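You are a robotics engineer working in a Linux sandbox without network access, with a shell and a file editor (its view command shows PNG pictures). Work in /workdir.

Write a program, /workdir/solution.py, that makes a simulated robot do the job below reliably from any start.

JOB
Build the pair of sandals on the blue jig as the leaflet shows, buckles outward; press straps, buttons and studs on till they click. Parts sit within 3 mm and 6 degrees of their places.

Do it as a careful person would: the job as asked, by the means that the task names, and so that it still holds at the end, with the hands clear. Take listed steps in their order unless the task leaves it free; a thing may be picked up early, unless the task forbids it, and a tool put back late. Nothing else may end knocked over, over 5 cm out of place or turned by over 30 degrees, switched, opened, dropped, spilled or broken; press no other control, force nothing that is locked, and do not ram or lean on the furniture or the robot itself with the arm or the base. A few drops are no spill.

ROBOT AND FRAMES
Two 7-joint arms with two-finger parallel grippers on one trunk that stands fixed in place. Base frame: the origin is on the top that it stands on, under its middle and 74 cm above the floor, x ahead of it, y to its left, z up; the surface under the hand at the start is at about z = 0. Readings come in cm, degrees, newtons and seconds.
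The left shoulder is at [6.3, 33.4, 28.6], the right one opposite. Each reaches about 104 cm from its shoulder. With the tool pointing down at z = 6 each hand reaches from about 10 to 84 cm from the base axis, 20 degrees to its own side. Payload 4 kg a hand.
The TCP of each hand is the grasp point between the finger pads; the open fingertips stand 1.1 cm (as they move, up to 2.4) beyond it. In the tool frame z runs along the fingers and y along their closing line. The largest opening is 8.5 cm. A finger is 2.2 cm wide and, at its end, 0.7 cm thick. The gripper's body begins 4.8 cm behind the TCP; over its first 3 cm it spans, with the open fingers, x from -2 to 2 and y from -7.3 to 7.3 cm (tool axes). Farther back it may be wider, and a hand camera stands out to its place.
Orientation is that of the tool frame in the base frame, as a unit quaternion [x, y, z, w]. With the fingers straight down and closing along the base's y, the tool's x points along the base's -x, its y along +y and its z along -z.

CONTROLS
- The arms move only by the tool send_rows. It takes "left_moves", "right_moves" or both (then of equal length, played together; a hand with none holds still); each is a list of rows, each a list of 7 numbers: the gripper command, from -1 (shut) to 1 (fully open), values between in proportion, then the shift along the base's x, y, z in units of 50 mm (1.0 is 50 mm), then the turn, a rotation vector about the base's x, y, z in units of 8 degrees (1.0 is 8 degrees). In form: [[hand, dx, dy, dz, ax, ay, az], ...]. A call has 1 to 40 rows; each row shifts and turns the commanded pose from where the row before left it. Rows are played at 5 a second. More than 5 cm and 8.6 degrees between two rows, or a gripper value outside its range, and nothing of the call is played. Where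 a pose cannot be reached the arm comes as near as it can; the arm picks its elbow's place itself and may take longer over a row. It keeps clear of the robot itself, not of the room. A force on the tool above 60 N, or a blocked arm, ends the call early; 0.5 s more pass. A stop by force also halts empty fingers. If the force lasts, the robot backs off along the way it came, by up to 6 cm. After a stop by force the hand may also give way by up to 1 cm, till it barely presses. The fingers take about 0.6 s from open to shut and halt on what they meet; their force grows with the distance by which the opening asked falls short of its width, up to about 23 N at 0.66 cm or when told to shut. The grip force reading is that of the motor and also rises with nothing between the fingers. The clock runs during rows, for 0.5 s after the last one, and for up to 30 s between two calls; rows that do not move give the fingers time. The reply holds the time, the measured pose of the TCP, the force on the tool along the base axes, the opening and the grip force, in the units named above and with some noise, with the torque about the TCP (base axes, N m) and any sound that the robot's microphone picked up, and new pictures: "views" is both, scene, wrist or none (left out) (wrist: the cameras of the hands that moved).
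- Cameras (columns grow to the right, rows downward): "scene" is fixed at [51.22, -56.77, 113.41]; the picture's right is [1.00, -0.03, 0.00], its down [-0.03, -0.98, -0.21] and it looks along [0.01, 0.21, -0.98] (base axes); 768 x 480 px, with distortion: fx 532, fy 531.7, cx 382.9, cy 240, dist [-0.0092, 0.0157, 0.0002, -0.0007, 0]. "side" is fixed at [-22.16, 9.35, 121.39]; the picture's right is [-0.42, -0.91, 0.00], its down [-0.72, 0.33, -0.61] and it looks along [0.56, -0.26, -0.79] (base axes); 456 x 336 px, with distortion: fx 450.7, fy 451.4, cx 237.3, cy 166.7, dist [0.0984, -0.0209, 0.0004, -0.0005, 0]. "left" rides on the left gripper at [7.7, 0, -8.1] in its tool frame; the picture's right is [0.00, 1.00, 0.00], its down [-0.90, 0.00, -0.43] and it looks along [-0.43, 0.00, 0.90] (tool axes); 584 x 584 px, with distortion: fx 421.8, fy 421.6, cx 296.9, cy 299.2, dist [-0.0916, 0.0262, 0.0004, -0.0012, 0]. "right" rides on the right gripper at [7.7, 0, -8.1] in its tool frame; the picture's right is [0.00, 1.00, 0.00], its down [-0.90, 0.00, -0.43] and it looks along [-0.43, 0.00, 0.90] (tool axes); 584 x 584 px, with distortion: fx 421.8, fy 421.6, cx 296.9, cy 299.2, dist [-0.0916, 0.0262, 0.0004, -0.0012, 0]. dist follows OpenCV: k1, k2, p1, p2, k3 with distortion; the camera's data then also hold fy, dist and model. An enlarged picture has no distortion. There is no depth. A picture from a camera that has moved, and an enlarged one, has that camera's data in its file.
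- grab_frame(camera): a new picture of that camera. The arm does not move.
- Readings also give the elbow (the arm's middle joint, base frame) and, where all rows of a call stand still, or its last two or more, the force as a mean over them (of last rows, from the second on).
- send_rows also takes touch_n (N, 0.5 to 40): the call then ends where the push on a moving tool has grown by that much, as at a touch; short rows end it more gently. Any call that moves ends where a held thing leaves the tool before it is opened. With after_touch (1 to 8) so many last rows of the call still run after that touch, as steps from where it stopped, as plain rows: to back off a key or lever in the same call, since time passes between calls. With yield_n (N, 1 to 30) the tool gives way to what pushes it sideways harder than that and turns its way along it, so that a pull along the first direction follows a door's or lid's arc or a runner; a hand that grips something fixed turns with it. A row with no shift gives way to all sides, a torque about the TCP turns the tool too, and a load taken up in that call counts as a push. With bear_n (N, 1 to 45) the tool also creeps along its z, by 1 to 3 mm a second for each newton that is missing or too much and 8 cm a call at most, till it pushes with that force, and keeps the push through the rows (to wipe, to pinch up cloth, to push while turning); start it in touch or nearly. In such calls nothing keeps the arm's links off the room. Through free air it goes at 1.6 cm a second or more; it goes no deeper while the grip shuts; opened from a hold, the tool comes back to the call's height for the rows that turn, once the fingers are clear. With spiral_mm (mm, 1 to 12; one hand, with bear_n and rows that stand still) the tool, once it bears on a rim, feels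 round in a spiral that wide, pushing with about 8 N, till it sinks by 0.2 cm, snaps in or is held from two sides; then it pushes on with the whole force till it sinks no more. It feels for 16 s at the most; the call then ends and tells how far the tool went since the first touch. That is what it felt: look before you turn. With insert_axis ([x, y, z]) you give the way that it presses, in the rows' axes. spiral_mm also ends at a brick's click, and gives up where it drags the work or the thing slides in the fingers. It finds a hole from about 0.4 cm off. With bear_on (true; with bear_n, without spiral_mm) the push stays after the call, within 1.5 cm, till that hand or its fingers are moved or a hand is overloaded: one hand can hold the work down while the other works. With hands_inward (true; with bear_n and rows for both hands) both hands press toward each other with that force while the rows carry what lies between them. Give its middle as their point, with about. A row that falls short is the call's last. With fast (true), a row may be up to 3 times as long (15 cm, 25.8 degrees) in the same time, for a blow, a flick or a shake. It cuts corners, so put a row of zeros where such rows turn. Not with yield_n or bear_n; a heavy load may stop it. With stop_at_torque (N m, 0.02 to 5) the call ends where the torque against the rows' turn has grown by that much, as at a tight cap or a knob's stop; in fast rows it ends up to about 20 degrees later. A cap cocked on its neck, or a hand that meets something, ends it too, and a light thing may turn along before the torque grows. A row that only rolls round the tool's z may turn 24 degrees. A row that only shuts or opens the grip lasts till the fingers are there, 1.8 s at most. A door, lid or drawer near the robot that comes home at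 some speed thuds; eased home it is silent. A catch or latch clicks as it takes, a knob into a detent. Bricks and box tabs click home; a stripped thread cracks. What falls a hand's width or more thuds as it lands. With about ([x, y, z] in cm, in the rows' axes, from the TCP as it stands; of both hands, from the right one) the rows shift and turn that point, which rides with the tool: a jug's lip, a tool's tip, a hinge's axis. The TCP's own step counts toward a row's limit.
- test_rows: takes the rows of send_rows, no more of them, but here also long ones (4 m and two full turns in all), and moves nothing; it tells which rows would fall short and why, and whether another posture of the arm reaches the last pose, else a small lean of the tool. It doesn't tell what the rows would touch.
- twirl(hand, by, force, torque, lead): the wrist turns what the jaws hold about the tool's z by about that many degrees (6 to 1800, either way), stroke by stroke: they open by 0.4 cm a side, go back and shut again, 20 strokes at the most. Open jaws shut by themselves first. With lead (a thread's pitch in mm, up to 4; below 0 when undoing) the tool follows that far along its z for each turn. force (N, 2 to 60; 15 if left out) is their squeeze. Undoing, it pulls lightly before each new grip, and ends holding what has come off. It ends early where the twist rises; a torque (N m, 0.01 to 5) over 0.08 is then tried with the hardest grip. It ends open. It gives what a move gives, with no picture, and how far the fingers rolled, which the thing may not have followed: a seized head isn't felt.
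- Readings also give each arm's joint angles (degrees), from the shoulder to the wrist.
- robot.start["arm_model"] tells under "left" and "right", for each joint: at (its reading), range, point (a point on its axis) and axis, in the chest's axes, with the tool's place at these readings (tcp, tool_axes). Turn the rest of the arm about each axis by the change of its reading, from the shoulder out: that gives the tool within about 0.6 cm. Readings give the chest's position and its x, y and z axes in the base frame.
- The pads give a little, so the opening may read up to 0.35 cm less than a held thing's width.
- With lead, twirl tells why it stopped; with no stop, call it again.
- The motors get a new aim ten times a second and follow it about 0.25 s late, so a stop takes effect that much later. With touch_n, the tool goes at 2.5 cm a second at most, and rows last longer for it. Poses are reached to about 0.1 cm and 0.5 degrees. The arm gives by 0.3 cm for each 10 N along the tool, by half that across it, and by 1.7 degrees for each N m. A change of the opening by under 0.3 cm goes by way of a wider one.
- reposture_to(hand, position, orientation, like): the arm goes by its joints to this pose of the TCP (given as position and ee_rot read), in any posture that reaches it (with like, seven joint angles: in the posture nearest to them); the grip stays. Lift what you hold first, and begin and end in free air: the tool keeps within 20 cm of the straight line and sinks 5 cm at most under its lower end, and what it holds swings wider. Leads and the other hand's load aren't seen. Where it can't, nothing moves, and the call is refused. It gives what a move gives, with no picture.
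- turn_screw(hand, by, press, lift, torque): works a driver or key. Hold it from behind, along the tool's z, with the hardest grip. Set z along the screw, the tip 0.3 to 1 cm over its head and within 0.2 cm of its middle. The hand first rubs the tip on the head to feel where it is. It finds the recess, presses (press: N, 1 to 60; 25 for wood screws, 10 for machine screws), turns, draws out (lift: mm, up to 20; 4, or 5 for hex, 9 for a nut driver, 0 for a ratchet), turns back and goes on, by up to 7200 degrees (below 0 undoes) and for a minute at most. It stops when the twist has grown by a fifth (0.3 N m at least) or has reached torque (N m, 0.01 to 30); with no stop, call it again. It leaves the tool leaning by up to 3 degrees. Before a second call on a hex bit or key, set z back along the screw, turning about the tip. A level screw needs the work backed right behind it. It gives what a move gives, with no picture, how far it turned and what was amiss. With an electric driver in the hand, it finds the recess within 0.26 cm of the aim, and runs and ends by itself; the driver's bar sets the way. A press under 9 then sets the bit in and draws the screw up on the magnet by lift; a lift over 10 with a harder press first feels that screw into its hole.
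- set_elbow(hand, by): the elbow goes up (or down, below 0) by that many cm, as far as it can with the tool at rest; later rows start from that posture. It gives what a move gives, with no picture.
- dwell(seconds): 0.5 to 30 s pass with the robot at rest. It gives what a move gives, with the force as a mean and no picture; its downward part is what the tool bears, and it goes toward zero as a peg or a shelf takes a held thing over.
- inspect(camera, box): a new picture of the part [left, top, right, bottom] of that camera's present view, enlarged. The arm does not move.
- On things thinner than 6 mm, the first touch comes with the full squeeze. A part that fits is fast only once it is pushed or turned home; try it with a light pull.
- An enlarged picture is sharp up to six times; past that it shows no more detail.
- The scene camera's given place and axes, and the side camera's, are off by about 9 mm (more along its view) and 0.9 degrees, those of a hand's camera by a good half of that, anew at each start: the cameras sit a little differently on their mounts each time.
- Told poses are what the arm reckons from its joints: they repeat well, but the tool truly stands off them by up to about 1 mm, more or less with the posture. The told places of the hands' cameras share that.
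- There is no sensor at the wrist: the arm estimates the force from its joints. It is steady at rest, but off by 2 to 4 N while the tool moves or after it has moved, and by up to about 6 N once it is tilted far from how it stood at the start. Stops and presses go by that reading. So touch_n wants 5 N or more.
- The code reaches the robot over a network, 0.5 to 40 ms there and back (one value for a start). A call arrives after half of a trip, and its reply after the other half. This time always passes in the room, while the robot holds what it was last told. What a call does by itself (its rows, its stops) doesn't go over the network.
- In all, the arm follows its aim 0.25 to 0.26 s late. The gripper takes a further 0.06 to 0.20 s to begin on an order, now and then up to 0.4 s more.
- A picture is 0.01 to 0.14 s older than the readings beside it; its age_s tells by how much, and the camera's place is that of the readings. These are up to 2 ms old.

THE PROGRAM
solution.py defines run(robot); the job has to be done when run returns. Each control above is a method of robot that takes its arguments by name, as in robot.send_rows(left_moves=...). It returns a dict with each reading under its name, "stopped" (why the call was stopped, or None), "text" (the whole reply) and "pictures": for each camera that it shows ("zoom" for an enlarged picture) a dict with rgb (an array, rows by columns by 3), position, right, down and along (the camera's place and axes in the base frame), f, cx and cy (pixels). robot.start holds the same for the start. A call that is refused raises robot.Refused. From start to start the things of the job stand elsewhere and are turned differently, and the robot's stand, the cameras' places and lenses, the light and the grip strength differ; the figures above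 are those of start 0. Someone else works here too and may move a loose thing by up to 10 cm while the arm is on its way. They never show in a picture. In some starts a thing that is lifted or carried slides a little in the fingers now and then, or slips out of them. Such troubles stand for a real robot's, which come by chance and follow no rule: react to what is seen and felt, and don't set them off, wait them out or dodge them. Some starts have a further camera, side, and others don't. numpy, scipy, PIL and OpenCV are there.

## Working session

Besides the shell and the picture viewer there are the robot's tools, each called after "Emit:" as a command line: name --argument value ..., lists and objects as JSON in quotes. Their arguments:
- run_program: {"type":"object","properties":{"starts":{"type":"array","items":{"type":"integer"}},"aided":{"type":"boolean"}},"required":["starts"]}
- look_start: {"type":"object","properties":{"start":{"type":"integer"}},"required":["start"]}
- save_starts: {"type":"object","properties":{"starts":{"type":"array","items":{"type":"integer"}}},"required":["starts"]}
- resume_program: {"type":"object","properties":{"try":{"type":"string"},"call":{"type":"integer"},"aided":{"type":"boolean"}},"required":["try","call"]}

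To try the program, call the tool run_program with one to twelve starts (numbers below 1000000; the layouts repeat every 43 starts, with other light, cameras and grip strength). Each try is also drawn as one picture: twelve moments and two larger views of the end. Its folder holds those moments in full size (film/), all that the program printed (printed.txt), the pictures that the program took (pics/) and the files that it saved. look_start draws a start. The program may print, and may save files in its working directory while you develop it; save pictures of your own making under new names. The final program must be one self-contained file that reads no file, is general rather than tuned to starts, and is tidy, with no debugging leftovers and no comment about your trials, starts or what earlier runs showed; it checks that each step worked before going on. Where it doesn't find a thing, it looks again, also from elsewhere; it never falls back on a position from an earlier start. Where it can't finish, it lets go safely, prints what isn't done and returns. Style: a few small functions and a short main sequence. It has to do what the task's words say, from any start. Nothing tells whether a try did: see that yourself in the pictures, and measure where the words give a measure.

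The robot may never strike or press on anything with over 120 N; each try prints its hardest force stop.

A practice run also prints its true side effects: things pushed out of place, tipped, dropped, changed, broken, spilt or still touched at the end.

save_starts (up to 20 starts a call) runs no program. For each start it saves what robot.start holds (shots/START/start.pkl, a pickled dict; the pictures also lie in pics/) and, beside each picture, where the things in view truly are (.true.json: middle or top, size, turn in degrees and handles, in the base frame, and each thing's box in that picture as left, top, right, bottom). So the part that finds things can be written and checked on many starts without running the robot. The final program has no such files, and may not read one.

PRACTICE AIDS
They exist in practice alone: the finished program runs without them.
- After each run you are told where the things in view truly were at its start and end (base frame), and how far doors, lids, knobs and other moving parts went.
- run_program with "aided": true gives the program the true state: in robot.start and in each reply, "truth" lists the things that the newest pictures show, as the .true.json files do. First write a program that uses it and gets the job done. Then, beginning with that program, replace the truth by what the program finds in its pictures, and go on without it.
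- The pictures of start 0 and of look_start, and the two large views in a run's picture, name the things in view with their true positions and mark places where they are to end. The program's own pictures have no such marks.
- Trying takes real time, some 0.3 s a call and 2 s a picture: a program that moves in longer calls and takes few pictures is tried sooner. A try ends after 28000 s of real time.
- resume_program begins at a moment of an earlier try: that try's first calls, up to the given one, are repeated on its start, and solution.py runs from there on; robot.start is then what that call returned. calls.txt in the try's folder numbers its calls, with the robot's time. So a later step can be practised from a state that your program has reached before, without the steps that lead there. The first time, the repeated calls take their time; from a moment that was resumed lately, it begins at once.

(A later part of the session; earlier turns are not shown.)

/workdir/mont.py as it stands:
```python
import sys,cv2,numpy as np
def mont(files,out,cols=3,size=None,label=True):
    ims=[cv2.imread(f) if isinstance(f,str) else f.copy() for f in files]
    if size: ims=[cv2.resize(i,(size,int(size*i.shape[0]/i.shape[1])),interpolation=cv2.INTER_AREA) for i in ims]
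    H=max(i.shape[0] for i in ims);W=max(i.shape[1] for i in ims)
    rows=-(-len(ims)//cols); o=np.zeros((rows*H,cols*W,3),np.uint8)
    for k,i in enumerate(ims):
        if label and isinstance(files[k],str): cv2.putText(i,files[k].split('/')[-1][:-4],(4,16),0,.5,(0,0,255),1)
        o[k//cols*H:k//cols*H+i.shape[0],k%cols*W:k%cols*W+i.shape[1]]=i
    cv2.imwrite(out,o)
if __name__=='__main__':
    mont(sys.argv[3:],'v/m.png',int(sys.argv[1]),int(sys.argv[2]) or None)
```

```bash
cd /workdir && cat src/e_know.py src/f_plan.py
```

```text
# ---------------------------------------------------------------- getting to know the place

def jig_sightings(robot):
    """Places of large blue patches in the first pictures, the likeliest first."""
    patches = []
    for picture in robot.start['pictures'].values():
        view = View(picture)
        patches += [(area, view.on_level(middle, 1)) for _, middle, area in Sight(view, 'blue').blobs()]
    return [place for area, place in sorted(patches, key=lambda patch: -patch[0])
            if area > 30 and place[0] > 12 and norm(place) < 90]


def find_jig(bench):
    for place in jig_sightings(bench.robot)[:3] + [40 * heading(a) for a in (0, -45, 45)]:
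        view = bench.look(place, 70, 48, lambda aim: 4 * slant(aim))
        for jig in recognise(Sight(view, 'blue'), [JIG]):
            if jig.support > 0.2:
                return jig
    raise Setback('the jig is nowhere to be seen')


def jig_views(bench, arm):
    """Views of the jig from near and far, each with the hand turned another way."""
    views = []

    def dislike(aim):
        return 4 * abs(slant(aim) - 20) + 300 * max([0] + [aim[:3, 1] @ view.tool[:3, 1] for view in views])

    for distance in 32, 32, 19, 19, 32, 19:
        views.append(bench.look(bench.jig.centre, 30, distance, dislike, [arm]))
    return views


def calibrate(arm, jig, views):
    """Find how the hand's camera truly sits, and the jig's exact pose."""
    marks = []
    for view in views:
        sight = Sight(view, 'blue')
        seen = fit(fit(jig, [sight], (2, 2, 1, 0, 0, 3), 2.0), [sight], (1, 1, 1, 2, 2, 2), 0.4)
        points, planes, found = sight.edges(seen, 0.1)
        if seen.support > 0.25:
            marks.append((view.tool, apply(inv(seen.pose), points[found]), planes[found] @ view.pose[:3, :3]))
    if len(marks) < 3:
        raise Setback(f'the {arm.name} camera cannot make out the jig')

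    def poses(x):
        return CAMERA_MOUNT @ frame(x[:3], x[3:6]), jig.pose @ frame((*x[6:8], 0), x[8] * Z)

    def misses(x):
        mount, pose = poses(x)
        off = [(apply(inv(tool @ mount) @ pose, points) * planes).sum(1) for tool, points, planes in marks]
        return np.r_[np.concatenate(off), 0.02 * x]

    arm.mount, jig.pose = poses(least_squares(misses, np.zeros(9)).x)


def survey_views(bench):
    """Views of the table all round the jig, taken from high above it."""
    views = []
    for x, y in (-36, -17), (-36, 17), (0, 22), (30, 17), (30, -17), (0, -22):
        point, eye = apply(bench.jig.pose, [[x, y, 0], [x / 2, y / 2 - 4, 48]])
        views.append(bench.look(point, 60, 50, lambda aim: 10 * norm(origin(aim) - eye)))
    return views


def best_place(views, shape, poses):
    """Of these poses, the one at which the shape's rim best parts its colour from the table's."""
    poses, score = np.array(poses), 0
    for view, side in product(views, (-1, 1)):
        points = (shape.rims[:, :3] + 0.6 * side * shape.rims[:, 3:6]) @ poses[:, :3, :3].transpose(0, 2, 1)
        shares = sample(view.channel(shape.colour), view.project(points + poses[:, None, :3, 3]))
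        if side < 0:
            inside = shares
        else:
            score += np.nansum(np.clip(inside - shares, -0.15, 0.15), axis=1)
    return Thing(shape, poses[score.argmax()])


def find_room(views, jig):
    """The wall behind the jig, the one to its right, and the leaflet that leans between them."""
    back, side = (best_place(views, WALL, [jig.pose @ frame(turn=(bearing + skew) * Z) @ frame(far * Y)
                                           for skew in range(-6, 7) for far in np.arange(30, 60, 0.7)])
                  for bearing in (0, -90))
    places = product(np.arange(-16, 20, 0.8), np.arange(-30, -12, 0.8), (-3, 0, 3))
    leaflet = best_place(views, LEAFLET, [back.pose @ frame((x, y, 0), skew * Z) @ frame(turn=50 * X) for x, y, skew in places])
    return [back, side, leaflet]


def plausible(bench, thing):
    """Whether a part could lie there: near the jig, before the walls and not in the leaflet's place."""
    x, y, _ = apply(inv(bench.jig.pose), thing.centre)
    behind = [apply(inv(fixture.pose), thing.centre) for fixture in bench.fixtures if fixture.shape is WALL]
    return (abs(x) < 62 and abs(y) < 46 and all(place[1] < 0 for place in behind)
            and room_around(np.r_[thing.centre, 0.3][None], bench.fixtures) > 0)


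def same_place(thing, other):
    """Whether two sightings are likely to be of one part."""
    apart = norm((other.centre - thing.centre)[:2])
    return other.shape.colour == thing.shape.colour and apart < min(3.5, 0.8 + thing.shape.size[0] / 2)


def take_stock(bench, view, colours, least=0.0):
    """Add the parts that a view shows to the loose ones; of two in one place, the better fit stays."""
    for colour in colours:
        sight = Sight(view, colour, POLE[:3] + bench.mounted + [thing for thing in bench.loose if thing.examined])
        for thing in recognise(sight, [shape for shape in PARTS if shape.colour == colour]):
            rivals = [other for other in bench.loose if same_place(thing, other) and not other.examined]
            if thing.support >= max([least] + [rival.support for rival in rivals]) and plausible(bench, thing):
                bench.loose = [other for other in bench.loose if other not in rivals] + [thing]


def find_clutter(bench, views):
    """Points round the jig at which no view shows bare table, apart from where parts lie on the table itself."""
    cells, bare = apply(bench.jig.pose, np.mgrid[-48:48:0.5, -45:37:0.5, 0:1].T[0]), False
    for view in views:
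        shades = np.nan_to_num(np.log(sample(view.rgb, view.project(cells)) + 0.02), nan=-9)
        grey, shade = np.ptp(shades, axis=2) < 0.17, shades.mean(2)
        even = cv2.morphologyEx(shade, cv2.MORPH_GRADIENT, np.ones((3, 3))) < 0.2
        bare |= grey & even & (abs(shade - np.median(shade[grey & (shade > -3)])) < 0.55)
    points = cells[::2, ::2][~bare[::2, ::2]]
    for thing in bench.loose:
        if thing.pose[2, 3] < 0.5 and thing.support > 0.6:
            offsets = abs(apply(inv(thing.pose), points) - thing.shape.centre)
            points = points[(offsets > thing.shape.size / 2 + 1.5).any(1)]
    return points


def get_to_know(bench):
    """Find the jig, the room and the loose parts, and calibrate both hands' cameras."""
    bench.jig = find_jig(bench)
    bench.mounted.append(bench.jig)
    views = survey_views(bench)
    bench.fixtures += find_room(views, bench.jig)
    for arm in bench.arms:
        bench.choose_berth(arm)
    for arm in sorted(bench.arms, key=lambda arm: arm is not views[-1].arm):
        calibrate(arm, bench.jig, jig_views(bench, arm))
    for view in views:
        take_stock(bench, view, sorted({shape.colour for shape in PARTS}), 0.3)
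    bench.clutter = find_clutter(bench, views)


def face_buckle(bench, thing, views):
    """Turn an arched strap round if its buckle is on the other leg, which takes a view of one leg from outside."""
    across = thing.pose[:3, 0] * np.sign(thing.shape.buckle[0])

    def sideways(camera):
        return unit(origin(camera) - thing.centre) @ across

    view = max(views, key=lambda view: abs(sideways(view.pose)))
    if abs(sideways(view.pose)) < 0.3:
        view = bench.look(thing.centre, 12, 28, lambda aim: 1500 * max(0.5 - abs(sideways(aim)), 0))
    side, pose = np.sign(sideways(view.pose)), fit(thing, [bench.sight(view, thing)], ON_TABLE, 0.4).pose
    spot = thing.shape.buckle * [side, side, 1] + block((0, -0.25, -0.15), (0, 0.25, 0.15))
    bare = np.nanmedian(sample(view.channel('pink'), view.project(apply(pose, spot)))) > 0.4
    if bare == (side > 0):
        thing.pose = thing.pose @ frame(turn=180 * Z)


def close_view(bench, thing, *earlier):
    """A slanting view of a thing, from another side than the earlier ones."""
    rays = [unit(thing.centre - origin(view.pose)) for view in earlier]

    def dislike(aim):
        end_on = max(0.42 - abs(aim[:3, 2] @ thing.pose[:3, 0]), 0) if thing.shape in ARCHES and not rays else 0
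        return 5 * abs(slant(aim) - 30) + 600 * end_on + sum(2500 * max(aim[:3, 2] @ ray - 0.8, 0) for ray in rays)

    return bench.look(thing.centre, norm(thing.shape.size) + 5, 28, dislike)


def make_out(sights, guess):
    """The part that two sights show near a guess: as parts are laid out if that fits, or else however it lies."""
    shapes = [shape for shape in PARTS if shape.colour == guess.shape.colour]
    found = [fit_both(thing, sights, ON_TABLE, 0.3) for thing in recognise(sights[0], shapes)]
    sure = [thing for thing in found if thing.support > (0.65 if thing.shape.period == 360 else 0.9)]
    if sure:
        return min(sure, key=lambda thing: norm(thing.centre - guess.centre))
    fallen = [thing for level in sights[0].levels for thing in recognise_fallen(sights, shapes, level)]
    askew = [fit_both(thing, sights, ANYHOW, 0.4) for thing in fallen + [guess]]
    thing = max(found + askew, key=lambda thing: thing.support + 0.04 * (thing in found) + 0.04 * (lean(thing.pose) < 20))
    return thing.leaning(0) if lean(thing.pose) < min(25 / norm(thing.shape.size), 6) else thing


def examine(bench, guess):
    """Look from two sides at what was seen from afar, and return what is there now."""
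    try:
        views = [close_view(bench, guess)]
        views.append(close_view(bench, guess, *views))
    finally:
        bench.loose.remove(guess)
    thing = make_out([bench.sight(view, guess) for view in views], guess)
    if thing.support < thing.shape.credible or not plausible(bench, thing):
        return None
    thing.examined = True
    bench.loose = [other for other in bench.loose if not same_place(thing, other)] + [thing]
    if thing.shape in ARCHES and lean(thing.pose) < 1:
        face_buckle(bench, thing, views)
    return thing


def locate(bench, shapes):
    """A loose part of one of these shapes, freshly measured. What is gone is sought nearby, then everywhere."""
    colours = {shape.colour for shape in shapes}
    for search in range(3):
        for view in survey_views(bench) if search else ():
            take_stock(bench, view, colours)
        while guesses := [t for t in bench.loose if t.shape in shapes or t.shape.colour in colours and not t.examined]:
            guess = max(guesses, key=lambda t: (t.examined, t.shape in shapes or t.support < 0.5,
                                                -norm(t.centre - bench.jig.centre)))
            with suppress(Setback):
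                thing = examine(bench, guess)
                if thing and thing.shape in shapes:
                    return thing
                if guess.examined:
                    take_stock(bench, bench.look(guess.centre, 44, 42, lambda aim: 3 * slant(aim)), colours)
    raise Setback(f'the {shapes[0].name} is nowhere to be seen')


# ---------------------------------------------------------------- planning a carry

STEEPEST = 60       # the tool's greatest slant near the table
PLAY = 0.9          # how much wider than a part the fingers open


@dataclass(eq=False)
class Seat:
    """The place where a part belongs."""
    shape: Shape
    base: 'Seat'            # the seat of what it is mounted on; None on the table
    offset: np.ndarray      # its pose on that
    entry: float = 0.0      # how far above the seat it first meets what guides it
    floor: float = 0.0      # how high the surface around it stands above its underside
    clicks: bool = False
    thing: Thing = None     # the part, once it is there

    @property
    def pose(self):
        return self.base.thing.pose @ self.offset if self.base else self.offset


@dataclass
class Reach:
    """One end of a carry: the tool's pose at the part, and the one above it where free air begins."""
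    arm: Arm
    grip: Grip
    hold: np.ndarray        # the tool in the part's frame
    low: np.ndarray
    lift: float             # how far it goes straight up from there
    high: np.ndarray
    joints: np.ndarray
    cost: float
    seat: Seat = None


def holds(part, grip):
    """The tool poses, in the part's frame, for a grip: either way round, and tilted about the closing line.

    A tilted finger bears with its lower corner, and one that is all but upright with one side of its pad.
    """
    point, depth, up = grip.point, grip.depth, Z
    if lean(part.pose) > 30:
        point, depth, up = point + 0.4 * Z * (lean(part.pose) < 135), min(0.5, part.shape.size[2] / 2), part.pose[2, :3]
    for flip, tilt in product((-90, 90), (0, 1, -1, 10, -10, 20, -20, 30, -30, 40, -40, 49, -49, 58, -58)):
        cos, sin, _ = heading(abs(tilt))
        sunk = depth + min(sin, 0.14)
        behind = sunk * sin / cos
        chord = min(behind + sunk * cos / max(sin, 0.01), 2.2 / cos)
        from_corner = grip.span / 2 + 0.5 if abs(tilt) == 1 else chord / 2 - behind
        hold, side = frame(point, (grip.angle + flip) * Z), np.copysign(1, tilt)
        hold = hold @ frame(turn=np.degrees(np.arctan2(up @ hold[:3, 0], up[2])) * Y)
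        if chord >= grip.span:
            corner = frame((side * from_corner, 0, -sunk), (180 + tilt) * Y)
            yield hold @ corner @ frame((1.1 * side, 0, -fingertip(grip.width)))


def fouls(shape, grip, hold):
    """Whether some other piece of the part is in the fingers' way."""
    x, y, z = apply(inv(hold), shape.corners).T
    return np.any((abs(x) < 1.1) & (abs(abs(y) - grip.width / 2 - 1.3) < 0.7) & (z < fingertip(grip.width)))


def lowest_tip(tool, gap):
    return apply(tool, np.vstack(finger_blocks(gap)))[:, 2].min()


def underside(thing):
    return thing.corners[:, 2].min()


def reach_for(bench, arm, part, grip, hold, lift, ignore):
    """How the arm gets to a part in this hold and away with it, straight up at first; None if it cannot."""
    low, load = part.pose @ hold, Thing(part.shape, inv(hold))
    joints = arm.posture(low)
    if joints is None or slant(low) > STEEPEST:
        return None
    room = bench.clearance(arm, joints, min(grip.width + PLAY, WIDE_OPEN), ignore=ignore)
    start = raised(low, lift)
    back = low[:3, 2] / low[2, 2] * max(CARRY_HEIGHT - underside(part) - lift, 1.5)
    for drift in (0, 6 * unit(part.centre * [1, 1, 0]), -back * [1, 1, 0]) if room > TIGHTEST else ():
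        way = [arm.posture(frame(share * (back + drift)) @ start) for share in (0.25, 0.6, 1)]
        if all(posture is not None for posture in way):
            rooms = [room] + [bench.clearance(arm, posture, grip.width, load, ignore) for posture in way]
            rooms.append(bench.clearance(arm, way[-1], ignore=ignore) - 0.3)
            if min(rooms) > TIGHTEST:
                cost = 5 * max(slant(low), 2 * slant(low) - 48) + strain(joints) + strain(way[-1])
                cost += 150 * max(1.2 - min(rooms), 0) ** 2
                return Reach(arm, grip, hold, low, lift, frame(back + drift) @ start, way[-1], cost)
    return None


def tip_left(hold):
    """How far a part in this hold is still tipped over when it is laid down, to settle as upright as can be."""
    limit = STEEPEST - 1 if hold[2, 0] > 0 else 44      # the camera needs room when it is underneath
    return max(slant(hold) - limit, 72) if slant(hold) > limit else 0


def doubt(bench, reach):
    """A cost for fingertips that go where the table is not bare, and for being like pick-ups that failed here."""
    width, low = reach.grip.width, reach.low
    tips = apply(low, [(0, side * (width / 2 + PLAY), fingertip(width)) for side in (1, -1)])
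    likeness = [(low[:3, 1] @ old.low[:3, 1]) ** 2 * (width == old.grip.width)
                + (reach.arm is old.arm and abs(reach.joints - old.joints).max() < 40)
                for old in bench.balked if norm(origin(low - old.low)) < 3]
    return 20 * (cdist(tips, bench.clutter) < 1.6).sum() + 300 * sum(likeness)


def pick_ups(bench, part, grips, ignore):
    """All the ways to pick a part up as it lies, the most promising first."""
    on_rest = len(part.shape.levels) > 1 and abs(underside(part) - part.shape.levels[0]) < 0.3
    floor = max(underside(part) - 0.7 * on_rest, 0)
    choices = [(grip.risk + 16 * tip_left(hold) + 40 * (0.5 < slant(hold) < 2), grip, hold)
               for grip in grips for hold in holds(part, grip)]
    for risk, grip, hold in sorted(choices, key=lambda choice: choice[0] + 5 * slant(part.pose @ choice[2])):
        lack = max(floor + 0.1 - lowest_tip(part.pose @ hold, grip.width), 0)
        hold = inv(part.pose) @ raised(part.pose @ hold, lack)
        if lack > (0.25 if lean(part.pose) < 1 else 0.8) or fouls(part.shape, grip, hold):
            continue
        for arm in bench.arms:
            if reach := reach_for(bench, arm, part, grip, hold, 1.8, ignore):
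                yield replace(reach, cost=reach.cost + risk + doubt(bench, reach) + bench.effort(arm, reach.joints) / 6)


def set_downs(bench, pick, seat, ignore):
    """All the ways to put a part that is held like this into a seat."""
    if seat.base:
        level = seat.pose[2, 3] + seat.floor + 0.7
        ignore = ignore + [seat.base.thing] + [t for t in bench.mounted if t.pose[2, 3] + t.shape.size[2] < level]
    for spin in range(0, 360, seat.shape.period if seat.base else 360):
        part = Thing(seat.shape, seat.pose @ frame(turn=spin * Z))
        short = max(underside(part) + seat.floor - lowest_tip(part.pose @ pick.hold, pick.grip.width), 0)
        if short < (0.1 if seat.base else 1.5):
            if reach := reach_for(bench, pick.arm, part, pick.grip, pick.hold, seat.entry + short + 1, ignore):
                swing = abs(reach.joints - pick.joints).max()
                yield replace(reach, seat=seat, cost=reach.cost + 200 * short + swing / 5)


def best_carry(bench, part, seat, ignore):
    """The cheapest way for an upright part into a seat, as cost, pick-up and set-down."""
    best = np.inf, None, None
    for pick in pick_ups(bench, part, [grip for grip in part.shape.grips if grip.mounts], ignore):
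        if 5 * slant(pick.low) + pick.grip.risk + 30 > best[0]:
            break
        if pick.cost + 5 * slant(pick.low) + 25 < best[0]:
            for put in set_downs(bench, pick, seat, ignore):
                best = min(best, (pick.cost + put.cost, pick, put), key=itemgetter(0))
    return best


def free_spots(bench, part, lie):
    """Seats on the bare table with room for a part that lies like this, the handiest first."""
    taken = np.vstack([bench.clutter] + [balls_of(thing)[:, :3] for thing in bench.things(part)]) * [1, 1, 0]
    grid = apply(bench.jig.pose, [(x, y, 0) for x, y in product(range(-38, 39, 2), range(-34, 25, 2))])
    rooms = np.minimum(KDTree(taken).query(grid)[0],
                       [room_around(np.r_[spot + Z, 0][None], [bench.jig] + bench.fixtures) for spot in grid])
    away = cdist(grid[:, :2], [arm.shoulder[:2] for arm in bench.arms])
    merit = np.minimum(rooms, part.shape.size.max() / 2 + 6) - np.maximum(abs(away - 46) - 14, 0).min(1)
    merit[rooms < part.shape.size[0] / 2 + 2] = -np.inf
    lying = Thing(part.shape, lie)
    for _ in range(10):
        spot = grid[merit.argmax()]
        for yaw in range(0, 360, 45) if np.isfinite(merit.max()) else ():
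            pose = frame(spot, yaw * Z) @ frame(-np.r_[lying.centre[:2], underside(lying)]) @ lie
            there = Thing(part.shape, pose)
            if min(room_around(np.insert(taken, 3, 0, axis=1), [there]), room_around(balls_of(there), [bench.jig])) > 2:
                yield Seat(part.shape, None, pose)
        merit[norm(grid - spot, axis=1) < 10] = -np.inf


def onward_cost(bench, part, seat, ignore):
    """What it takes to go on with a part that is laid down like this; one that is tipped settles on its side."""
    if lean(part.pose) < 1:
        return best_carry(bench, part, seat, ignore)[0] if seat else 0
    picks = pick_ups(bench, part.leaning(90), part.shape.grips, ignore)
    return next((pick.cost - 150 for pick in picks), np.inf)


def best_stop(bench, part, picks, seat):
    """The cheapest way to a spot from which the part is easier to bring to its seat, as for best_carry."""
    best = np.inf, None, None
    for rank, pick in enumerate(sorted(picks, key=lambda reach: reach.cost)[:24]):
        if best[1] and (rank > 5 or pick.cost + 150 > best[0]):
            break
        lie = frame(turn=tip_left(pick.hold) * unit(np.cross(Z, pick.hold[:3, 2])))
        puts = [put for stop in free_spots(bench, part, lie) for put in set_downs(bench, pick, stop, [part])]
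        for tried, put in enumerate(sorted(puts, key=lambda reach: reach.cost)):
            if pick.cost + put.cost + 120 + 8 * tried < best[0]:
                onward = onward_cost(bench, Thing(part.shape, put.seat.pose), seat, [part])
                best = min(best, (pick.cost + put.cost + min(onward, 1200), pick, put), key=itemgetter(0))
    return best


def plan_carry(bench, part, seat=None):
    """Pick-up and set-down of the next carry: into the seat if that can be, or else to a handier spot."""
    cost, pick, put = best_carry(bench, part, seat, [part]) if seat and lean(part.pose) < 1 else (np.inf, None, None)
    if cost > 700:
        picks = islice(pick_ups(bench, part, part.shape.grips, [part]), 80)
        _, pick, put = min((cost - 350, pick, put), best_stop(bench, part, picks, seat), key=itemgetter(0))
    return pick, put
```

```bash
cd /workdir && cat src/g_work.py src/z_dev.py; cat lg.sh; cat sh2.py; cat sn.py
```

```text
# ---------------------------------------------------------------- handling the parts

DITHER = 0.11 * np.array([[0, 0], [0, 0], [-1, 0], [1, 0], [0, 1], [0, -1], [-2, 0], [2, 0]])


def level_axes(tool):
    """Axes with z up and y along the closing line."""
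    return frame(turn=np.degrees(np.arctan2(-tool[0, 1], tool[1, 1])) * Z)


def check_load(bench, arm):
    """See how the part sits in the fingers, in case it has slid; returns the view."""
    held = Thing(arm.load.shape, arm.tool @ arm.load.pose)
    view = arm.picture(held.centre - 1.5 * Z, norm(held.shape.size) + 6)
    held.pose = view.tool @ arm.load.pose
    sight, axes, large = bench.sight(view, held), level_axes(view.tool), held.shape.size.max() > 4
    seen = fit(held, [sight], (0.3, 0.1, 0, 0, 0, 2), 0.3, axes)
    if arm.load.examined:
        held.support = sight.support(held) + 0.08
        slid = [fit(held, [sight], (0.4, 0.1, *large * np.array([0.1, 1, 1]) * ease, 1.5), 0.3 * ease, axes)
                for ease in (1, 3)]
        seen = best_of([held, seen, slid[0], replace(slid[1], support=slid[1].support - 0.08)], 1)[0]
    arm.load = Thing(held.shape, inv(view.tool) @ seen.pose, seen.support, examined=True)
    return view


def withdraw(reach):
    reach.arm.slide(raised(reach.arm.aim, reach.lift), reach.high)


def let_go(reach):
    arm = reach.arm
    arm.load = None
    arm.open_to(max(arm.gap, reach.grip.width) + PLAY)
    withdraw(reach)
    arm.open_to(WIDE_OPEN)


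def pick_up(bench, part, reach):
    """Look once more from just above the part, grip it and lift it."""
    arm, start = reach.arm, raised(reach.low, reach.lift)
    bench.balked.append(reach)
    bench.travel(arm, reach.joints)
    arm.opening = min(reach.grip.width + PLAY, WIDE_OPEN)
    rise = part.corners[:, 2].max() + 0.7 - lowest_tip(start, arm.opening)
    arm.slide(start + np.clip(rise / (reach.high - start)[2, 3], 0, 1) * (reach.high - start), touch_n=10)
    seen = fit(part, [bench.sight(arm.picture(part.centre, norm(part.shape.size) + 2), part)], ON_TABLE, 0.4)
    if seen.support < 0.55 * part.support:
        let_go(reach)
        raise Setback(f'the {part.shape.name} is no longer where it was')
    low = seen.pose @ reach.hold
    if arm.slide(raised(low, reach.lift), low, pace=0.4, touch_n=10):
        arm.open_to(0)
    bench.loose.remove(part)
    if abs(arm.gap - reach.grip.width + 0.1) < 0.45 and not arm.empty:
        arm.load = Thing(part.shape, frame(origin(inv(arm.tool) @ low) * [1, 0, 1]) @ inv(reach.hold))
        check_load(bench, arm)
    leeway = 0.19 if part.shape in ARCHES and lean(part.pose) < 1 else 0.6      # a buckle on the other leg exceeds it
    if not arm.load or arm.load.support < 0.35 * part.support or abs((arm.load.pose @ reach.hold)[1, 3]) > leeway:
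        bench.loose.append(part)
        let_go(reach)
        raise Setback(f'the fingers missed the {part.shape.name}')
    bench.balked.pop()
    withdraw(reach)


def lay_down(bench, reach):
    """Leave the held part on the table."""
    arm, part = reach.arm, Thing(reach.seat.shape, reach.seat.pose, examined=True)
    bench.travel(arm, reach.joints)
    check_load(bench, arm)
    if not arm.slide(raised(part.pose @ inv(arm.load.pose), reach.lift), touch_n=10):
        bench.clutter = np.vstack([bench.clutter, part.centre])
        withdraw(reach)
        raise Setback(f'there is no room to lay the {part.shape.name} down')
    arm.lower(reach.lift + 0.6, 6)
    let_go(reach)
    bench.loose.append(part)


def aim_at(bench, arm, seat):
    """Measure the held part and what it goes on, both in one picture."""
    view = check_load(bench, arm)
    base, held = seat.base.thing, Thing(seat.shape, view.tool @ arm.load.pose)
    seen = fit(base, [bench.sight(view, base, held)], (0.3, 0.3, 0 if base.shape in ARCHES else 0.1, 0, 0, 1), 0.45)
    return (seen if seen.support > 0.4 else base).pose @ seat.offset


def insert(arm, seat, home):
    """Lower the held part into its seat, and press it home if it went in. True if it is seated."""
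    clicks = arm.clicks

    def seated(leeway=0.15):
        return arm.clicks > clicks if seat.clicks else (arm.tool - home)[2, 3] < leeway

    arm.slide(raised(home, seat.entry + 0.35), pace=0.4, touch_n=10)
    arm.lower(seat.entry + 0.4, 7)
    if not seated() and (arm.tool - home)[2, 3] < seat.entry - 0.22:
        arm.press(seated, 24 if seat.clicks else 10)
    return seated(0.28)


def lies_home(bench, arm, part):
    """Whether a part that was just let go of is seen to lie fully down in its seat."""
    views = [arm.picture(part.centre, norm(part.shape.size) + 4)]
    views.append(close_view(bench, part, *views))
    seen = fit_both(part, [bench.sight(view, part) for view in views], (0.3, 0.3, 0.3, 3, 3, 10), 0.5)
    return seen.support > 0.25 and (seen.support < 0.5 or (seen.corners - part.corners)[:, 2].max() < 0.38)


def mount(bench, reach):
    """Put the held part into its seat, aiming afresh and a little aside after each miss."""
    arm, seat = reach.arm, reach.seat
    spin = inv(seat.pose) @ reach.low @ inv(reach.hold)
    axes = level_axes(reach.low)[:3, :2]
    hover = frame(axes @ [0, 1.6 * (seat.shape in FOOTBEDS)] + (seat.entry + 0.8) * Z)
    bench.travel(arm, reach.joints)
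    check_load(bench, arm)
    part = Thing(seat.shape, seat.pose @ spin, examined=True)
    for dither in DITHER:
        if arm.load.support < 0.35 or not arm.slide(hover @ part.pose @ inv(arm.load.pose), touch_n=10):
            break
        pose = aim_at(bench, arm, seat) @ spin
        part.pose = raised(pose, (part.pose - pose)[2, 3])
        home = frame(axes @ dither) @ pose @ inv(arm.load.pose)
        if insert(arm, seat, home):
            let_go(reach)
            bench.loose.append(part)
            if not (seat.clicks or lies_home(bench, arm, part)):
                raise Setback(f'the {seat.shape.name} does not lie as it should')
            seat.thing = part
            bench.mounted.append(bench.loose.pop())
            return
        arm.slide(raised(home, seat.entry + 0.5), pace=0.5)
    withdraw(reach)
    raise Setback(f'the {seat.shape.name} does not go in as it is held')


def free_hand(bench, pick, seat):
    """After a setback, lay aside what the hand still holds, or note where it fell."""
    arm = pick.arm
    for _ in range(3):
        if arm.load and not arm.empty:
            grasp = replace(pick, hold=inv(arm.load.pose), joints=arm.joints)
            with suppress(Setback):
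                if put := best_stop(bench, arm.load, [grasp], seat)[2]:
                    lay_down(bench, put)
    if arm.load:
        part, arm.load, start = arm.load, None, arm.aim
        if not arm.empty:
            arm.lower(start[2, 3], 7)
        part.pose = arm.tool @ part.pose
        bench.loose.append(replace(part, pose=raised(part.pose, -underside(part))))
        arm.open_to(WIDE_OPEN)
        arm.slide(start)


def carry(bench, part, seat):
    """Mount a part, or make that easier: bring it to a handier spot, or else clear its neighbour away."""
    pick, put = plan_carry(bench, part, seat)
    if pick is None and len(bench.loose) > 1:
        others = [thing for thing in bench.loose if thing is not part]
        neighbour = min(others, key=lambda thing: room_around(balls_of(part), [thing]))
        if room_around(balls_of(part), [neighbour]) < 5 and (neighbour := examine(bench, neighbour)):
            part, seat, (pick, put) = neighbour, None, plan_carry(bench, neighbour)
    if pick is None:
        raise Setback(f'neither hand can get at the {part.shape.name}')
    try:
        pick_up(bench, part, pick)
        (mount if put.seat is seat else lay_down)(bench, put)
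    finally:
        free_hand(bench, pick, seat)


def press_again(bench, part):
    """Press on a mounted part with the fingertips, in case it is the one that was heard to pop."""
    grip = Grip((0, -0.5, 5.2), 0, 4.1, 0) if part.shape in HEEL_STRAPS else Grip(part.shape.size[2] * Z, 0, 0, 0)
    reaches = [reach_for(bench, arm, part, grip, hold, 1.5, bench.mounted)
               for arm, hold in product(bench.arms, holds(part, grip))]
    for reach in sorted(filter(None, reaches), key=lambda reach: reach.cost)[:1]:
        arm, clicks = reach.arm, bench.clicks
        bench.travel(arm, reach.joints)
        arm.open_to(grip.width)
        if arm.slide(raised(reach.low, 1), touch_n=10):
            arm.lower(1.2, 7)
            arm.press(lambda: bench.clicks > clicks, 14)
        withdraw(reach)
        arm.open_to(WIDE_OPEN)


# ---------------------------------------------------------------- the job

def seats_of(jig, side):
    """The seats of the left (0) or right (1) sandal, in the leaflet's order."""
    def at(x, y, z):
        return frame((x if side else -x, y, z))

    sole = Seat(SOLES[side], Seat(JIG, None, jig.pose, thing=jig), at(6.15, 0.33, 1.0), 1.1)
    middle = Seat(MIDDLE_STRAPS[side], sole, at(0.042, -0.685, 0.6), 1.1, 1.1, True)
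    toe = Seat(TOE_STRAPS[side], sole, at(0.008, 4.106, 0.6), 1.1, 1.1, True)
    return [sole,
            Seat(CUSHION, sole, at(*POCKET[:2], 1.1), 0.6, 0.6),
            Seat(FOOTBEDS[side], sole, at(0, 0, 1.7), 0.6),
            Seat(HEEL_STRAPS[side], sole, at(-0.022, -5.082, 0.6), 1.1, 1.1, True),
            middle, toe,
            Seat(LARGE_FLOWER, toe, at(0, 0, 4.53), 1.67),
            Seat(SMALL_FLOWER, toe, at(0, 0, 5.03), 1.17),
            Seat(BUTTONS[side], toe, at(0, 0, 5.56), 0.64, clicks=True),
            Seat(STUDS[side], middle, at(0, 0, 6.04), 0.66, clicks=True)]


def do_step(bench, seats):
    """Fill the like seats of both sandals, beginning afresh after each setback."""
    for _ in range(20):
        part = locate(bench, [seat.shape for seat in seats if seat.thing is None])
        vacant = [seat for seat in seats if seat.thing is None and seat.shape is part.shape]
        try:
            carry(bench, part, min(vacant, key=lambda seat: norm(origin(seat.pose) - part.centre)))
        except Setback as setback:
            print(f'Setback: {setback}.')
        if all(seat.thing for seat in seats):
            return
    raise Setback('a step failed again and again')


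def make_fast(bench, seats):
    """See to it that as many joints have clicked as there are straps, buttons and studs in place."""
    parts = [seat.thing for seat in seats if seat.clicks and seat.thing]
    for part in 2 * parts[::-1]:
        if bench.clicks < len(parts):
            with suppress(Setback):
                press_again(bench, part)
    return bench.clicks >= len(parts)


def run(robot):
    bench, steps = Bench(robot), []
    try:
        get_to_know(bench)
        steps = list(zip(seats_of(bench.jig, 0), seats_of(bench.jig, 1)))
        for seats in steps:
            do_step(bench, seats)
            fast = make_fast(bench, sum(steps, ()))
        print('Both sandals are built.' if fast else 'Not done: a joint came apart and did not click again.')
    except Setback as setback:
        missing = ', '.join(seat.shape.name for seat in sum(steps, ()) if seat.thing is None)
        print(f'Not done, since {setback}. Still to be mounted: {missing or "all parts"}.')
    for arm in bench.arms:
        with suppress(Setback):
            bench.park(arm)
# ---- dev
import pickle, time, traceback, re
np.set_printoptions(precision=2, suppress=True, linewidth=200)
LOG=[]; T0=time.time(); NPIC=[0]
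def ps(T):
    return '%s %s'%(origin(T).round(2),Rotation.from_matrix(T[:3,:3]).as_euler('ZYX',degrees=True)[::-1].round(1))
class Rec:
    def __init__(s,robot):
        s.r=robot; s.start=robot.start; s.Refused=robot.Refused; s.t=0; s.n=0
    def __getattr__(s,name):
        def call(**kw):
            s.n+=1
            try: r=getattr(s.r,name)(**kw)
            except s.Refused as e:
                LOG.append((name,kw,str(e))); print('  REFUSED',name,str(e)[:150],np.round(kw.get('like',0))); raise
            q={k:v for k,v in r.items() if k!='pictures'}
            q['pictures']={c:dict(p,rgb=cv2.imencode('.jpg',p['rgb'],[1,97,cv2.IMWRITE_JPEG_SAMPLING_FACTOR,cv2.IMWRITE_JPEG_SAMPLING_FACTOR_444])[1]) for c,p in (r.get('pictures') or {}).items()}
            LOG.append((name,kw,q)); s.t=r.get('time',s.t)
            if name=='inspect': NPIC[0]+=1
            elif name in('send_rows','reposture_to'):
                h=kw.get('hand') or ('left' if 'left_moves' in kw else 'right')
                extra=[l for l in r['text'].split('\n') if l and not l.startswith(('left_','right_','time','chest','truth','left joints','right joints','head pan','stops so far'))]
                print('   #%d t%.0f %s %s p%s F%s gap %.2f'%(s.n,s.t,name[:4],h[0],np.array(r[h+'_position']),np.array(r[h+'_contact_force']).round(0),r[h+'_finger_gap']),np.round(r[h+'_joint angles']).astype(int) if name[0]=='r' else '',re.sub(r'stopped in row \d+ .\w+ hand.: the force on the tool changed.*got','TOUCH',' '.join(extra))[:200])
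            return r
        return call
VIEWS=[]; FITS=[]
def pk(t): return (t.shape.name,t.pose.copy(),float(t.support))
_vi=View.__init__
def _v(s,picture,arm=None):
    _vi(s,picture,arm); s.n=len(LOG)
    if arm: VIEWS.append(dict(n=s.n,arm=arm.name,gap=arm.gap,gains=s.gains))
View.__init__=_v
_si=Sight.__init__
def _s(s,view,colour,others=(),*a,**k): _si(s,view,colour,others,*a,**k); s.others=[pk(t) for t in others if t not in POLE]
Sight.__init__=_s
_fit=fit
def fit(thing,sights,slack,reach,axes=np.eye(4)):
    out=_fit(thing,sights,slack,reach,axes); who=__import__('sys')._getframe(1).f_code.co_name
    if who not in('<listcomp>','<genexpr>','recognise','recognise_fallen','fit_both','check_load'):
        FITS.append(dict(who=who,a=pk(thing),b=pk(out),sights=[(s.view.n,s.others) for s in sights],slack=slack,reach=reach,axes=axes,n=sights[-1].view.n))
        print('  fit #%d %s %s %s %.2f'%(sights[-1].view.n,who,thing.shape.name,ps(inv(thing.pose)@out.pose),out.support))
    return out
_recognise=recognise
def recognise(sight,*a,**k):
    who=__import__('sys')._getframe(1).f_code.co_name
    for t in _recognise(sight,*a,**k):
        FITS.append(dict(who='recognise',a=pk(t),b=pk(t),sights=[(sight.view.n,sight.others)],n=sight.view.n))
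        yield t
SNAP=[]
def snap(tag,**k):
    b=BENCH; SNAP.append(dict(tag=tag,n=len(LOG),fix=[t.pose for t in b.fixtures[4:]],loose=[pk(t)+(t.examined,) for t in b.loose],mounted=[pk(t) for t in b.mounted],clutter=b.clutter,balked=[],replies=[{k:v for k,v in a.reply.items() if k!='pictures'} for a in b.arms],**k))
def logfit(who,a,b,sights):
    FITS.extend(dict(who=who,a=pk(a),b=pk(b),sights=[(s.view.n,s.others) for s in sights[:i+1]],n=sights[i].view.n) for i in range(len(sights)))
_mo=make_out
def make_out(sights,guess):
    c=time.process_time(); t=_mo(sights,guess); logfit('make_out',guess,t,sights)
    print('  see #%d #%d %s (%.2f) -> %s %s %.2f cpu %.1f'%(sights[0].view.n,sights[1].view.n,guess.shape.name,guess.support,t.shape.name,ps(t.pose),t.support,time.process_time()-c)); return t
_fb=fit_both
def fit_both(thing,sights,*a):
    t=_fb(thing,sights,*a)
    if __import__('sys')._getframe(1).f_code.co_name=='lies_home':
        logfit('lies_home',thing,t,sights); print('  HOME #%d %s %s dz %.2f sup %.2f'%(sights[1].view.n,t.shape.name,ps(inv(thing.pose)@t.pose),(t.corners-thing.corners)[:,2].max(),t.support))
    return t
_cl=check_load
def check_load(bench,arm):
    a=arm.load; v=_cl(bench,arm); A,B=(replace(t,pose=v.tool@t.pose) for t in (a,arm.load)); ax=level_axes(v.tool)[:3,:3]
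    FITS.append(dict(who='check_load',a=pk(A),b=pk(B),sights=[(v.n,[pk(t) for t in bench.things()])],n=v.n))
    print('  load #%d %s %s %.2f'%(v.n,(B.centre-A.centre)@ax,(turn_of(B.pose@inv(A.pose))@ax).round(1),B.support)); return v
_pc=plan_carry
def plan_carry(bench,part,seat=None):
    snap('plan',part=bench.loose.index(part),seat=seat and seat.pose); c=time.process_time(); pick,put=_pc(bench,part,seat)
    if time.time()-T0>LIMIT: raise TimeoutError
    if pick is None:
        print('NOPLAN',part.shape.name,ps(part.pose)); NOPLAN.append(1)
        if len(NOPLAN)>2: NOPLAN.clear(); raise KeyError
        return pick,put
    print('PLAN',part.shape.name,ps(part.pose),round(part.support,2),pick.arm.name,'tilt',round(slant(pick.low)),'cost',round(pick.cost),round(put.cost),'home' if put.seat is seat else 'RELAY '+ps(put.seat.pose),'cpu %.1f'%(time.process_time()-c)); return pick,put
_in=insert
def insert(arm,seat,home):
    n=len(LOG); ok=_in(arm,seat,home); T=[l[2] for l in LOG[n:]]; h=arm.name
    print('  INS',seat.shape.name,'OK' if ok else 'MISS','#%d'%n,(np.array(T[0][h+'_position'])-origin(home))@level_axes(home)[:3,:2],' '.join('%.2f/%.0f%s'%(r[h+'_position'][2]-home[2,3],r[h+'_contact_force'][2],'<%s>'%r['heard'] if r.get('heard') else '') for r in T[1:])); return ok
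_pa=press_again
def press_again(bench,part): print('! PRESS AGAIN',part.shape.name); _pa(bench,part)
NOPLAN=[]; LIMIT=3300; SEEN=[]; DROP=0.3
_pu=pick_up
def pick_up(bench,part,reach):
    _pu(bench,part,reach); arm=reach.arm; key=(part.shape.name,len(bench.mounted))
    if 'truth' in bench.robot.start and key not in SEEN:
        SEEN.append(key); rng=np.random.default_rng([len(SEEN),int(abs(bench.jig.centre[1])*100)])
        if rng.random()<DROP*(0.4 if part.shape.rims is not None else 1):
            print('! DROP',part.shape.name); load=arm.load; arm.load=None; a=arm.aim
            t=frame(origin(a),rng.uniform(0,25)*heading(rng.uniform(0,360)))@frame(-origin(a))@a
            if (q:=arm.posture(t)) is not None and bench.clearance(arm,q)>2.5: arm.slide(t)
            arm.open_to(arm.gap+1.5); arm.load=load; arm.open_to(0)
_ds=do_step
def do_step(bench,seats):
    seats=[s for s in seats if s.base.thing]
    try: seats and _ds(bench,seats)
    except (Setback,KeyError) as e: print('Not done (dev):',[s.shape.name for s in seats if not s.thing],e)
_bi=Bench.__init__
def _b(s,robot):
    global BENCH; _bi(s,robot); BENCH=s
Bench.__init__=_b
_run=run
def run(robot):
    rec=Rec(robot); import sys; out=sys.stdout
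    if type(robot).__name__!='Replay': sys.stdout=open('log.txt','w',buffering=1)
    try: _run(rec)
    except Exception: traceback.print_exc(file=__import__('sys').stdout)
    finally:
        if type(robot).__name__!='Replay':
            pickle.dump((robot.start,LOG),open('log.pkl','wb'))
        pickle.dump(SNAP,open('snap.pkl','wb'))
        pickle.dump((VIEWS,FITS,{a.name:a.mount for a in BENCH.arms}),open('fits.pkl','wb'))
        if type(robot).__name__!='Replay':
            sys.stdout=out; print(''.join([l for l in open('log.txt') if l.startswith(('Not','Trace','Setb','Both')) and 'slipped' not in l][-4:]),end='')
        print('END sim %.0f real %.0f cpu %.0f pics %d'%(rec.t,time.time()-T0,time.process_time(),NPIC[0]))
# sh lg.sh run 'pattern' before after max [all]
if [ -n "$6" ]; then F='XXXX'; else F='^   #'; fi
grep -vE "$F" runs/$(echo $1 | sed 's/_/_start/')/log.txt | sed -E 's/ +/ /g; s/\[ /[/g; s/ \]/]/g; s/\[-?0\. -?0\. (-?[0-9.]+)\]/y\1/g' | grep -B${3:-0} -A${4:-0} -m${5:-99} -E "$2" | cut -c1-150
from rp import *
import sys
ims=[];R={}
for a in sys.argv[1:]:
    if '_' in a: r=R.setdefault(a,None) or Run(a.replace('_','_start')); continue
    ims.append(r.show(int(a),True))
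mont(ims,'v/m.png',min(len(ims),4),400)
from rp import *
def restore(name,k=-1,n=None):
    d='runs/'+name.replace('_','_start'); SN=pickle.load(open(d+'/snap.pkl','rb')); s=SN[k] if n is None else [x for x in SN if x['n']>=n][0]
    class R: Refused=KeyError; start=pickle.load(open(d+'/log.pkl','rb'))[0]
    b=Bench(R); b.fixtures+=[Thing(sh,p) for sh,p in zip((WALL,WALL,LEAFLET),s['fix'])]
    b.loose=[replace(up(t),examined=t[3]) for t in s['loose']]; b.mounted=[up(t) for t in s['mounted']]; b.jig=b.mounted[0]; b.clutter=s['clutter']; b.balked=s['balked']
    for a,r in zip(b.arms,s['replies']): a.reply=r
    part=b.loose[s['part']]; seats=seats_of(b.jig,0)+seats_of(b.jig,1)
    for st in seats:
        if st.base.thing: st.thing=next((t for t in b.mounted if t.shape is st.shape and norm(origin(t.pose-st.pose))<1.5),None)
    seat=min((x for x in seats if x.shape is part.shape and x.base.thing),key=lambda x:norm(origin(x.pose-s['seat'])))
    return b,part,seat
```

```bash
cd /workdir && for s in 14 27 20; do echo "== $s"; grep -E '^(Setback|! |NOPLAN|Not done|Both)' runs/016_start$s/log.txt | grep -v slipped | sed 's/Setback: //; s/the //g' | uniq -c | tr -s ' ' | tr '\n' ';' | cut -c1-1500; echo; done; cat rp.py
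```

```text
== 14
 1 ! DROP right sole; 1 ! DROP right footbed; 1 ! DROP left footbed; 1 NOPLAN left footbed [32.89 28.91 1.14] [ 3. -26.3 -94.2]; 3 fingers missed left footbed.; 1 left footbed is no longer where it was.; 1 ! DROP left heel strap; 1 fingers missed left heel strap.; 1 fingers missed small flower.; 1 ! DROP yellow button; 1 ! DROP yellow stud; 1 Both sandals are built.;

== 27
 1 ! DROP right footbed; 1 ! DROP right heel strap; 3 fingers missed right heel strap.; 1 ! DROP yellow button; 1 ! DROP green button; 1 Both sandals are built.;

== 20
 1 ! DROP heel cushion; 1 ! DROP right heel strap; 1 NOPLAN right heel strap [ 40.48 -19.5 0.75] [ -89.9 6.1 -133.5]; 1 ! DROP right toe strap; 1 fingers missed right heel strap.; 1 right arm finds no way.; 1 ! DROP left middle strap; 2 fingers missed left middle strap.; 1 ! DROP left toe strap; 1 ! DROP yellow button; 1 Both sandals are built.;

import os,pickle,glob,cv2,numpy as np,io,contextlib
import solution as S
from solution import *
from mont import mont
class Stop(BaseException): pass
class Replay:
    replay=1
    class Refused(Exception): pass
    def __init__(s,name,upto=1e9):
        s.start,s.log=pickle.load(open(glob.glob(f'runs/{name}/log.pkl')[0],'rb')); s.i=0; s.upto=upto; s.png=sorted(glob.glob(f'runs/{name}/pics/*zoom.png'),key=lambda f:int(f.split('/')[-1].split('_')[0]))
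    def __getattr__(s,name):
        def call(**kw):
            if s.i>=min(len(s.log),s.upto): raise Stop
            n,k,r=s.log[s.i]; s.i+=1
            if n!=name: print('DIVERGED at',s.i,n,name); raise Stop
            if isinstance(r,str): raise s.Refused(r)
            return dict(r,pictures={c:dict(p,rgb=cv2.imread(s.png.pop(0))[...,::-1].copy() if s.png else cv2.imdecode(p['rgb'],1)) for c,p in r['pictures'].items()})
        return call
def replay(name,upto=1e9,quiet=True):
    S.NPIC[0]=0
    with contextlib.redirect_stdout(io.StringIO()) if quiet else contextlib.nullcontext():
        try: S.run(Replay(name,upto))
        except Stop: pass
def img(v): return np.clip(v.rgb[...,::-1]*255,0,255).astype(np.uint8).copy()
def draw(im,v,th,col=(0,255,0),label=None,others=()):
    for u in v.project(Sight(v,th.shape.colour,others).contour(th)[0]): cv2.circle(im,tuple(np.round(u).astype(int).tolist()),0 if v.scale(th.centre)<25 else 1,col,-1)
    if label: cv2.putText(im,label,tuple((v.project(th.centre)+[-20,-10]).astype(int).tolist()),0,.4,(0,255,255))
    return im
def truth(s):
    import reach; return reach.truth(s)

from types import SimpleNamespace as NS
NAME={s.name:s for s in PARTS+[JIG]+[v for v in vars(S).values() if isinstance(v,Shape)]}
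def up(t): return Thing(NAME[t[0]],t[1],t[2])
class Run:
    def __init__(s,name):
        s.dir=glob.glob(f'runs/{name}')[0]; s.start,s.log=pickle.load(open(s.dir+'/log.pkl','rb')); V,s.fits,s.mounts=pickle.load(open(s.dir+'/fits.pkl','rb')); s.V={v['n']:v for v in V}
        s.off={h:np.array(s.start[h+'_position'])-origin(View(s.start['pictures'][h]).tool) for h in s.mounts}
        if os.path.exists(s.dir+'/m2.pkl'): s.mounts=pickle.load(open(s.dir+'/m2.pkl','rb'))
    def view(s,n):
        v=s.V[n]; p=s.log[n-1][2]['pictures']['zoom']
        w=View(dict(p,rgb=cv2.imdecode(p['rgb'],1)),NS(name=v['arm'],gap=v['gap'],gains=v['gains'],mount=s.mounts[v['arm']],offset=s.off[v['arm']])); w.n=n; return w
    def sights(s,f): return [Sight(s.view(n),NAME[f['a'][0]].colour,[up(t) for t in o if t[0] in NAME]) for n,o in f['sights']]
    def show(s,n,prior=False,crop=1):
        v=s.view(n); im=img(v); k=0
        for f in s.fits:
            if f['n']!=n: continue
            si=s.sights(f)[-1]
            for th,col in ((f['a'],(0,0,255)),(f['b'],[(0,255,0),(255,0,0)][k%2]))[not prior:]:
                for u in v.project(si.contour(up(th))[0]): cv2.circle(im,tuple(np.round(u).astype(int).tolist()),1,col,-1)
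            k+=1; cv2.putText(im,'%s %s %.2f'%(f['who'],f['b'][0],f['b'][2]),(60,20*k),0,.65,(0,255,255),2)
        cv2.putText(im,str(n),(2,20),0,.65,(0,255,255),2)
        return im
if __name__=='__main__':
    import sys
    r=Run(sys.argv[1]); ns=list(map(int,sys.argv[2:])); mont([r.show(n,True) for n in ns],'v/m.png',min(len(ns),4),400 if len(ns)>2 else 584)
```

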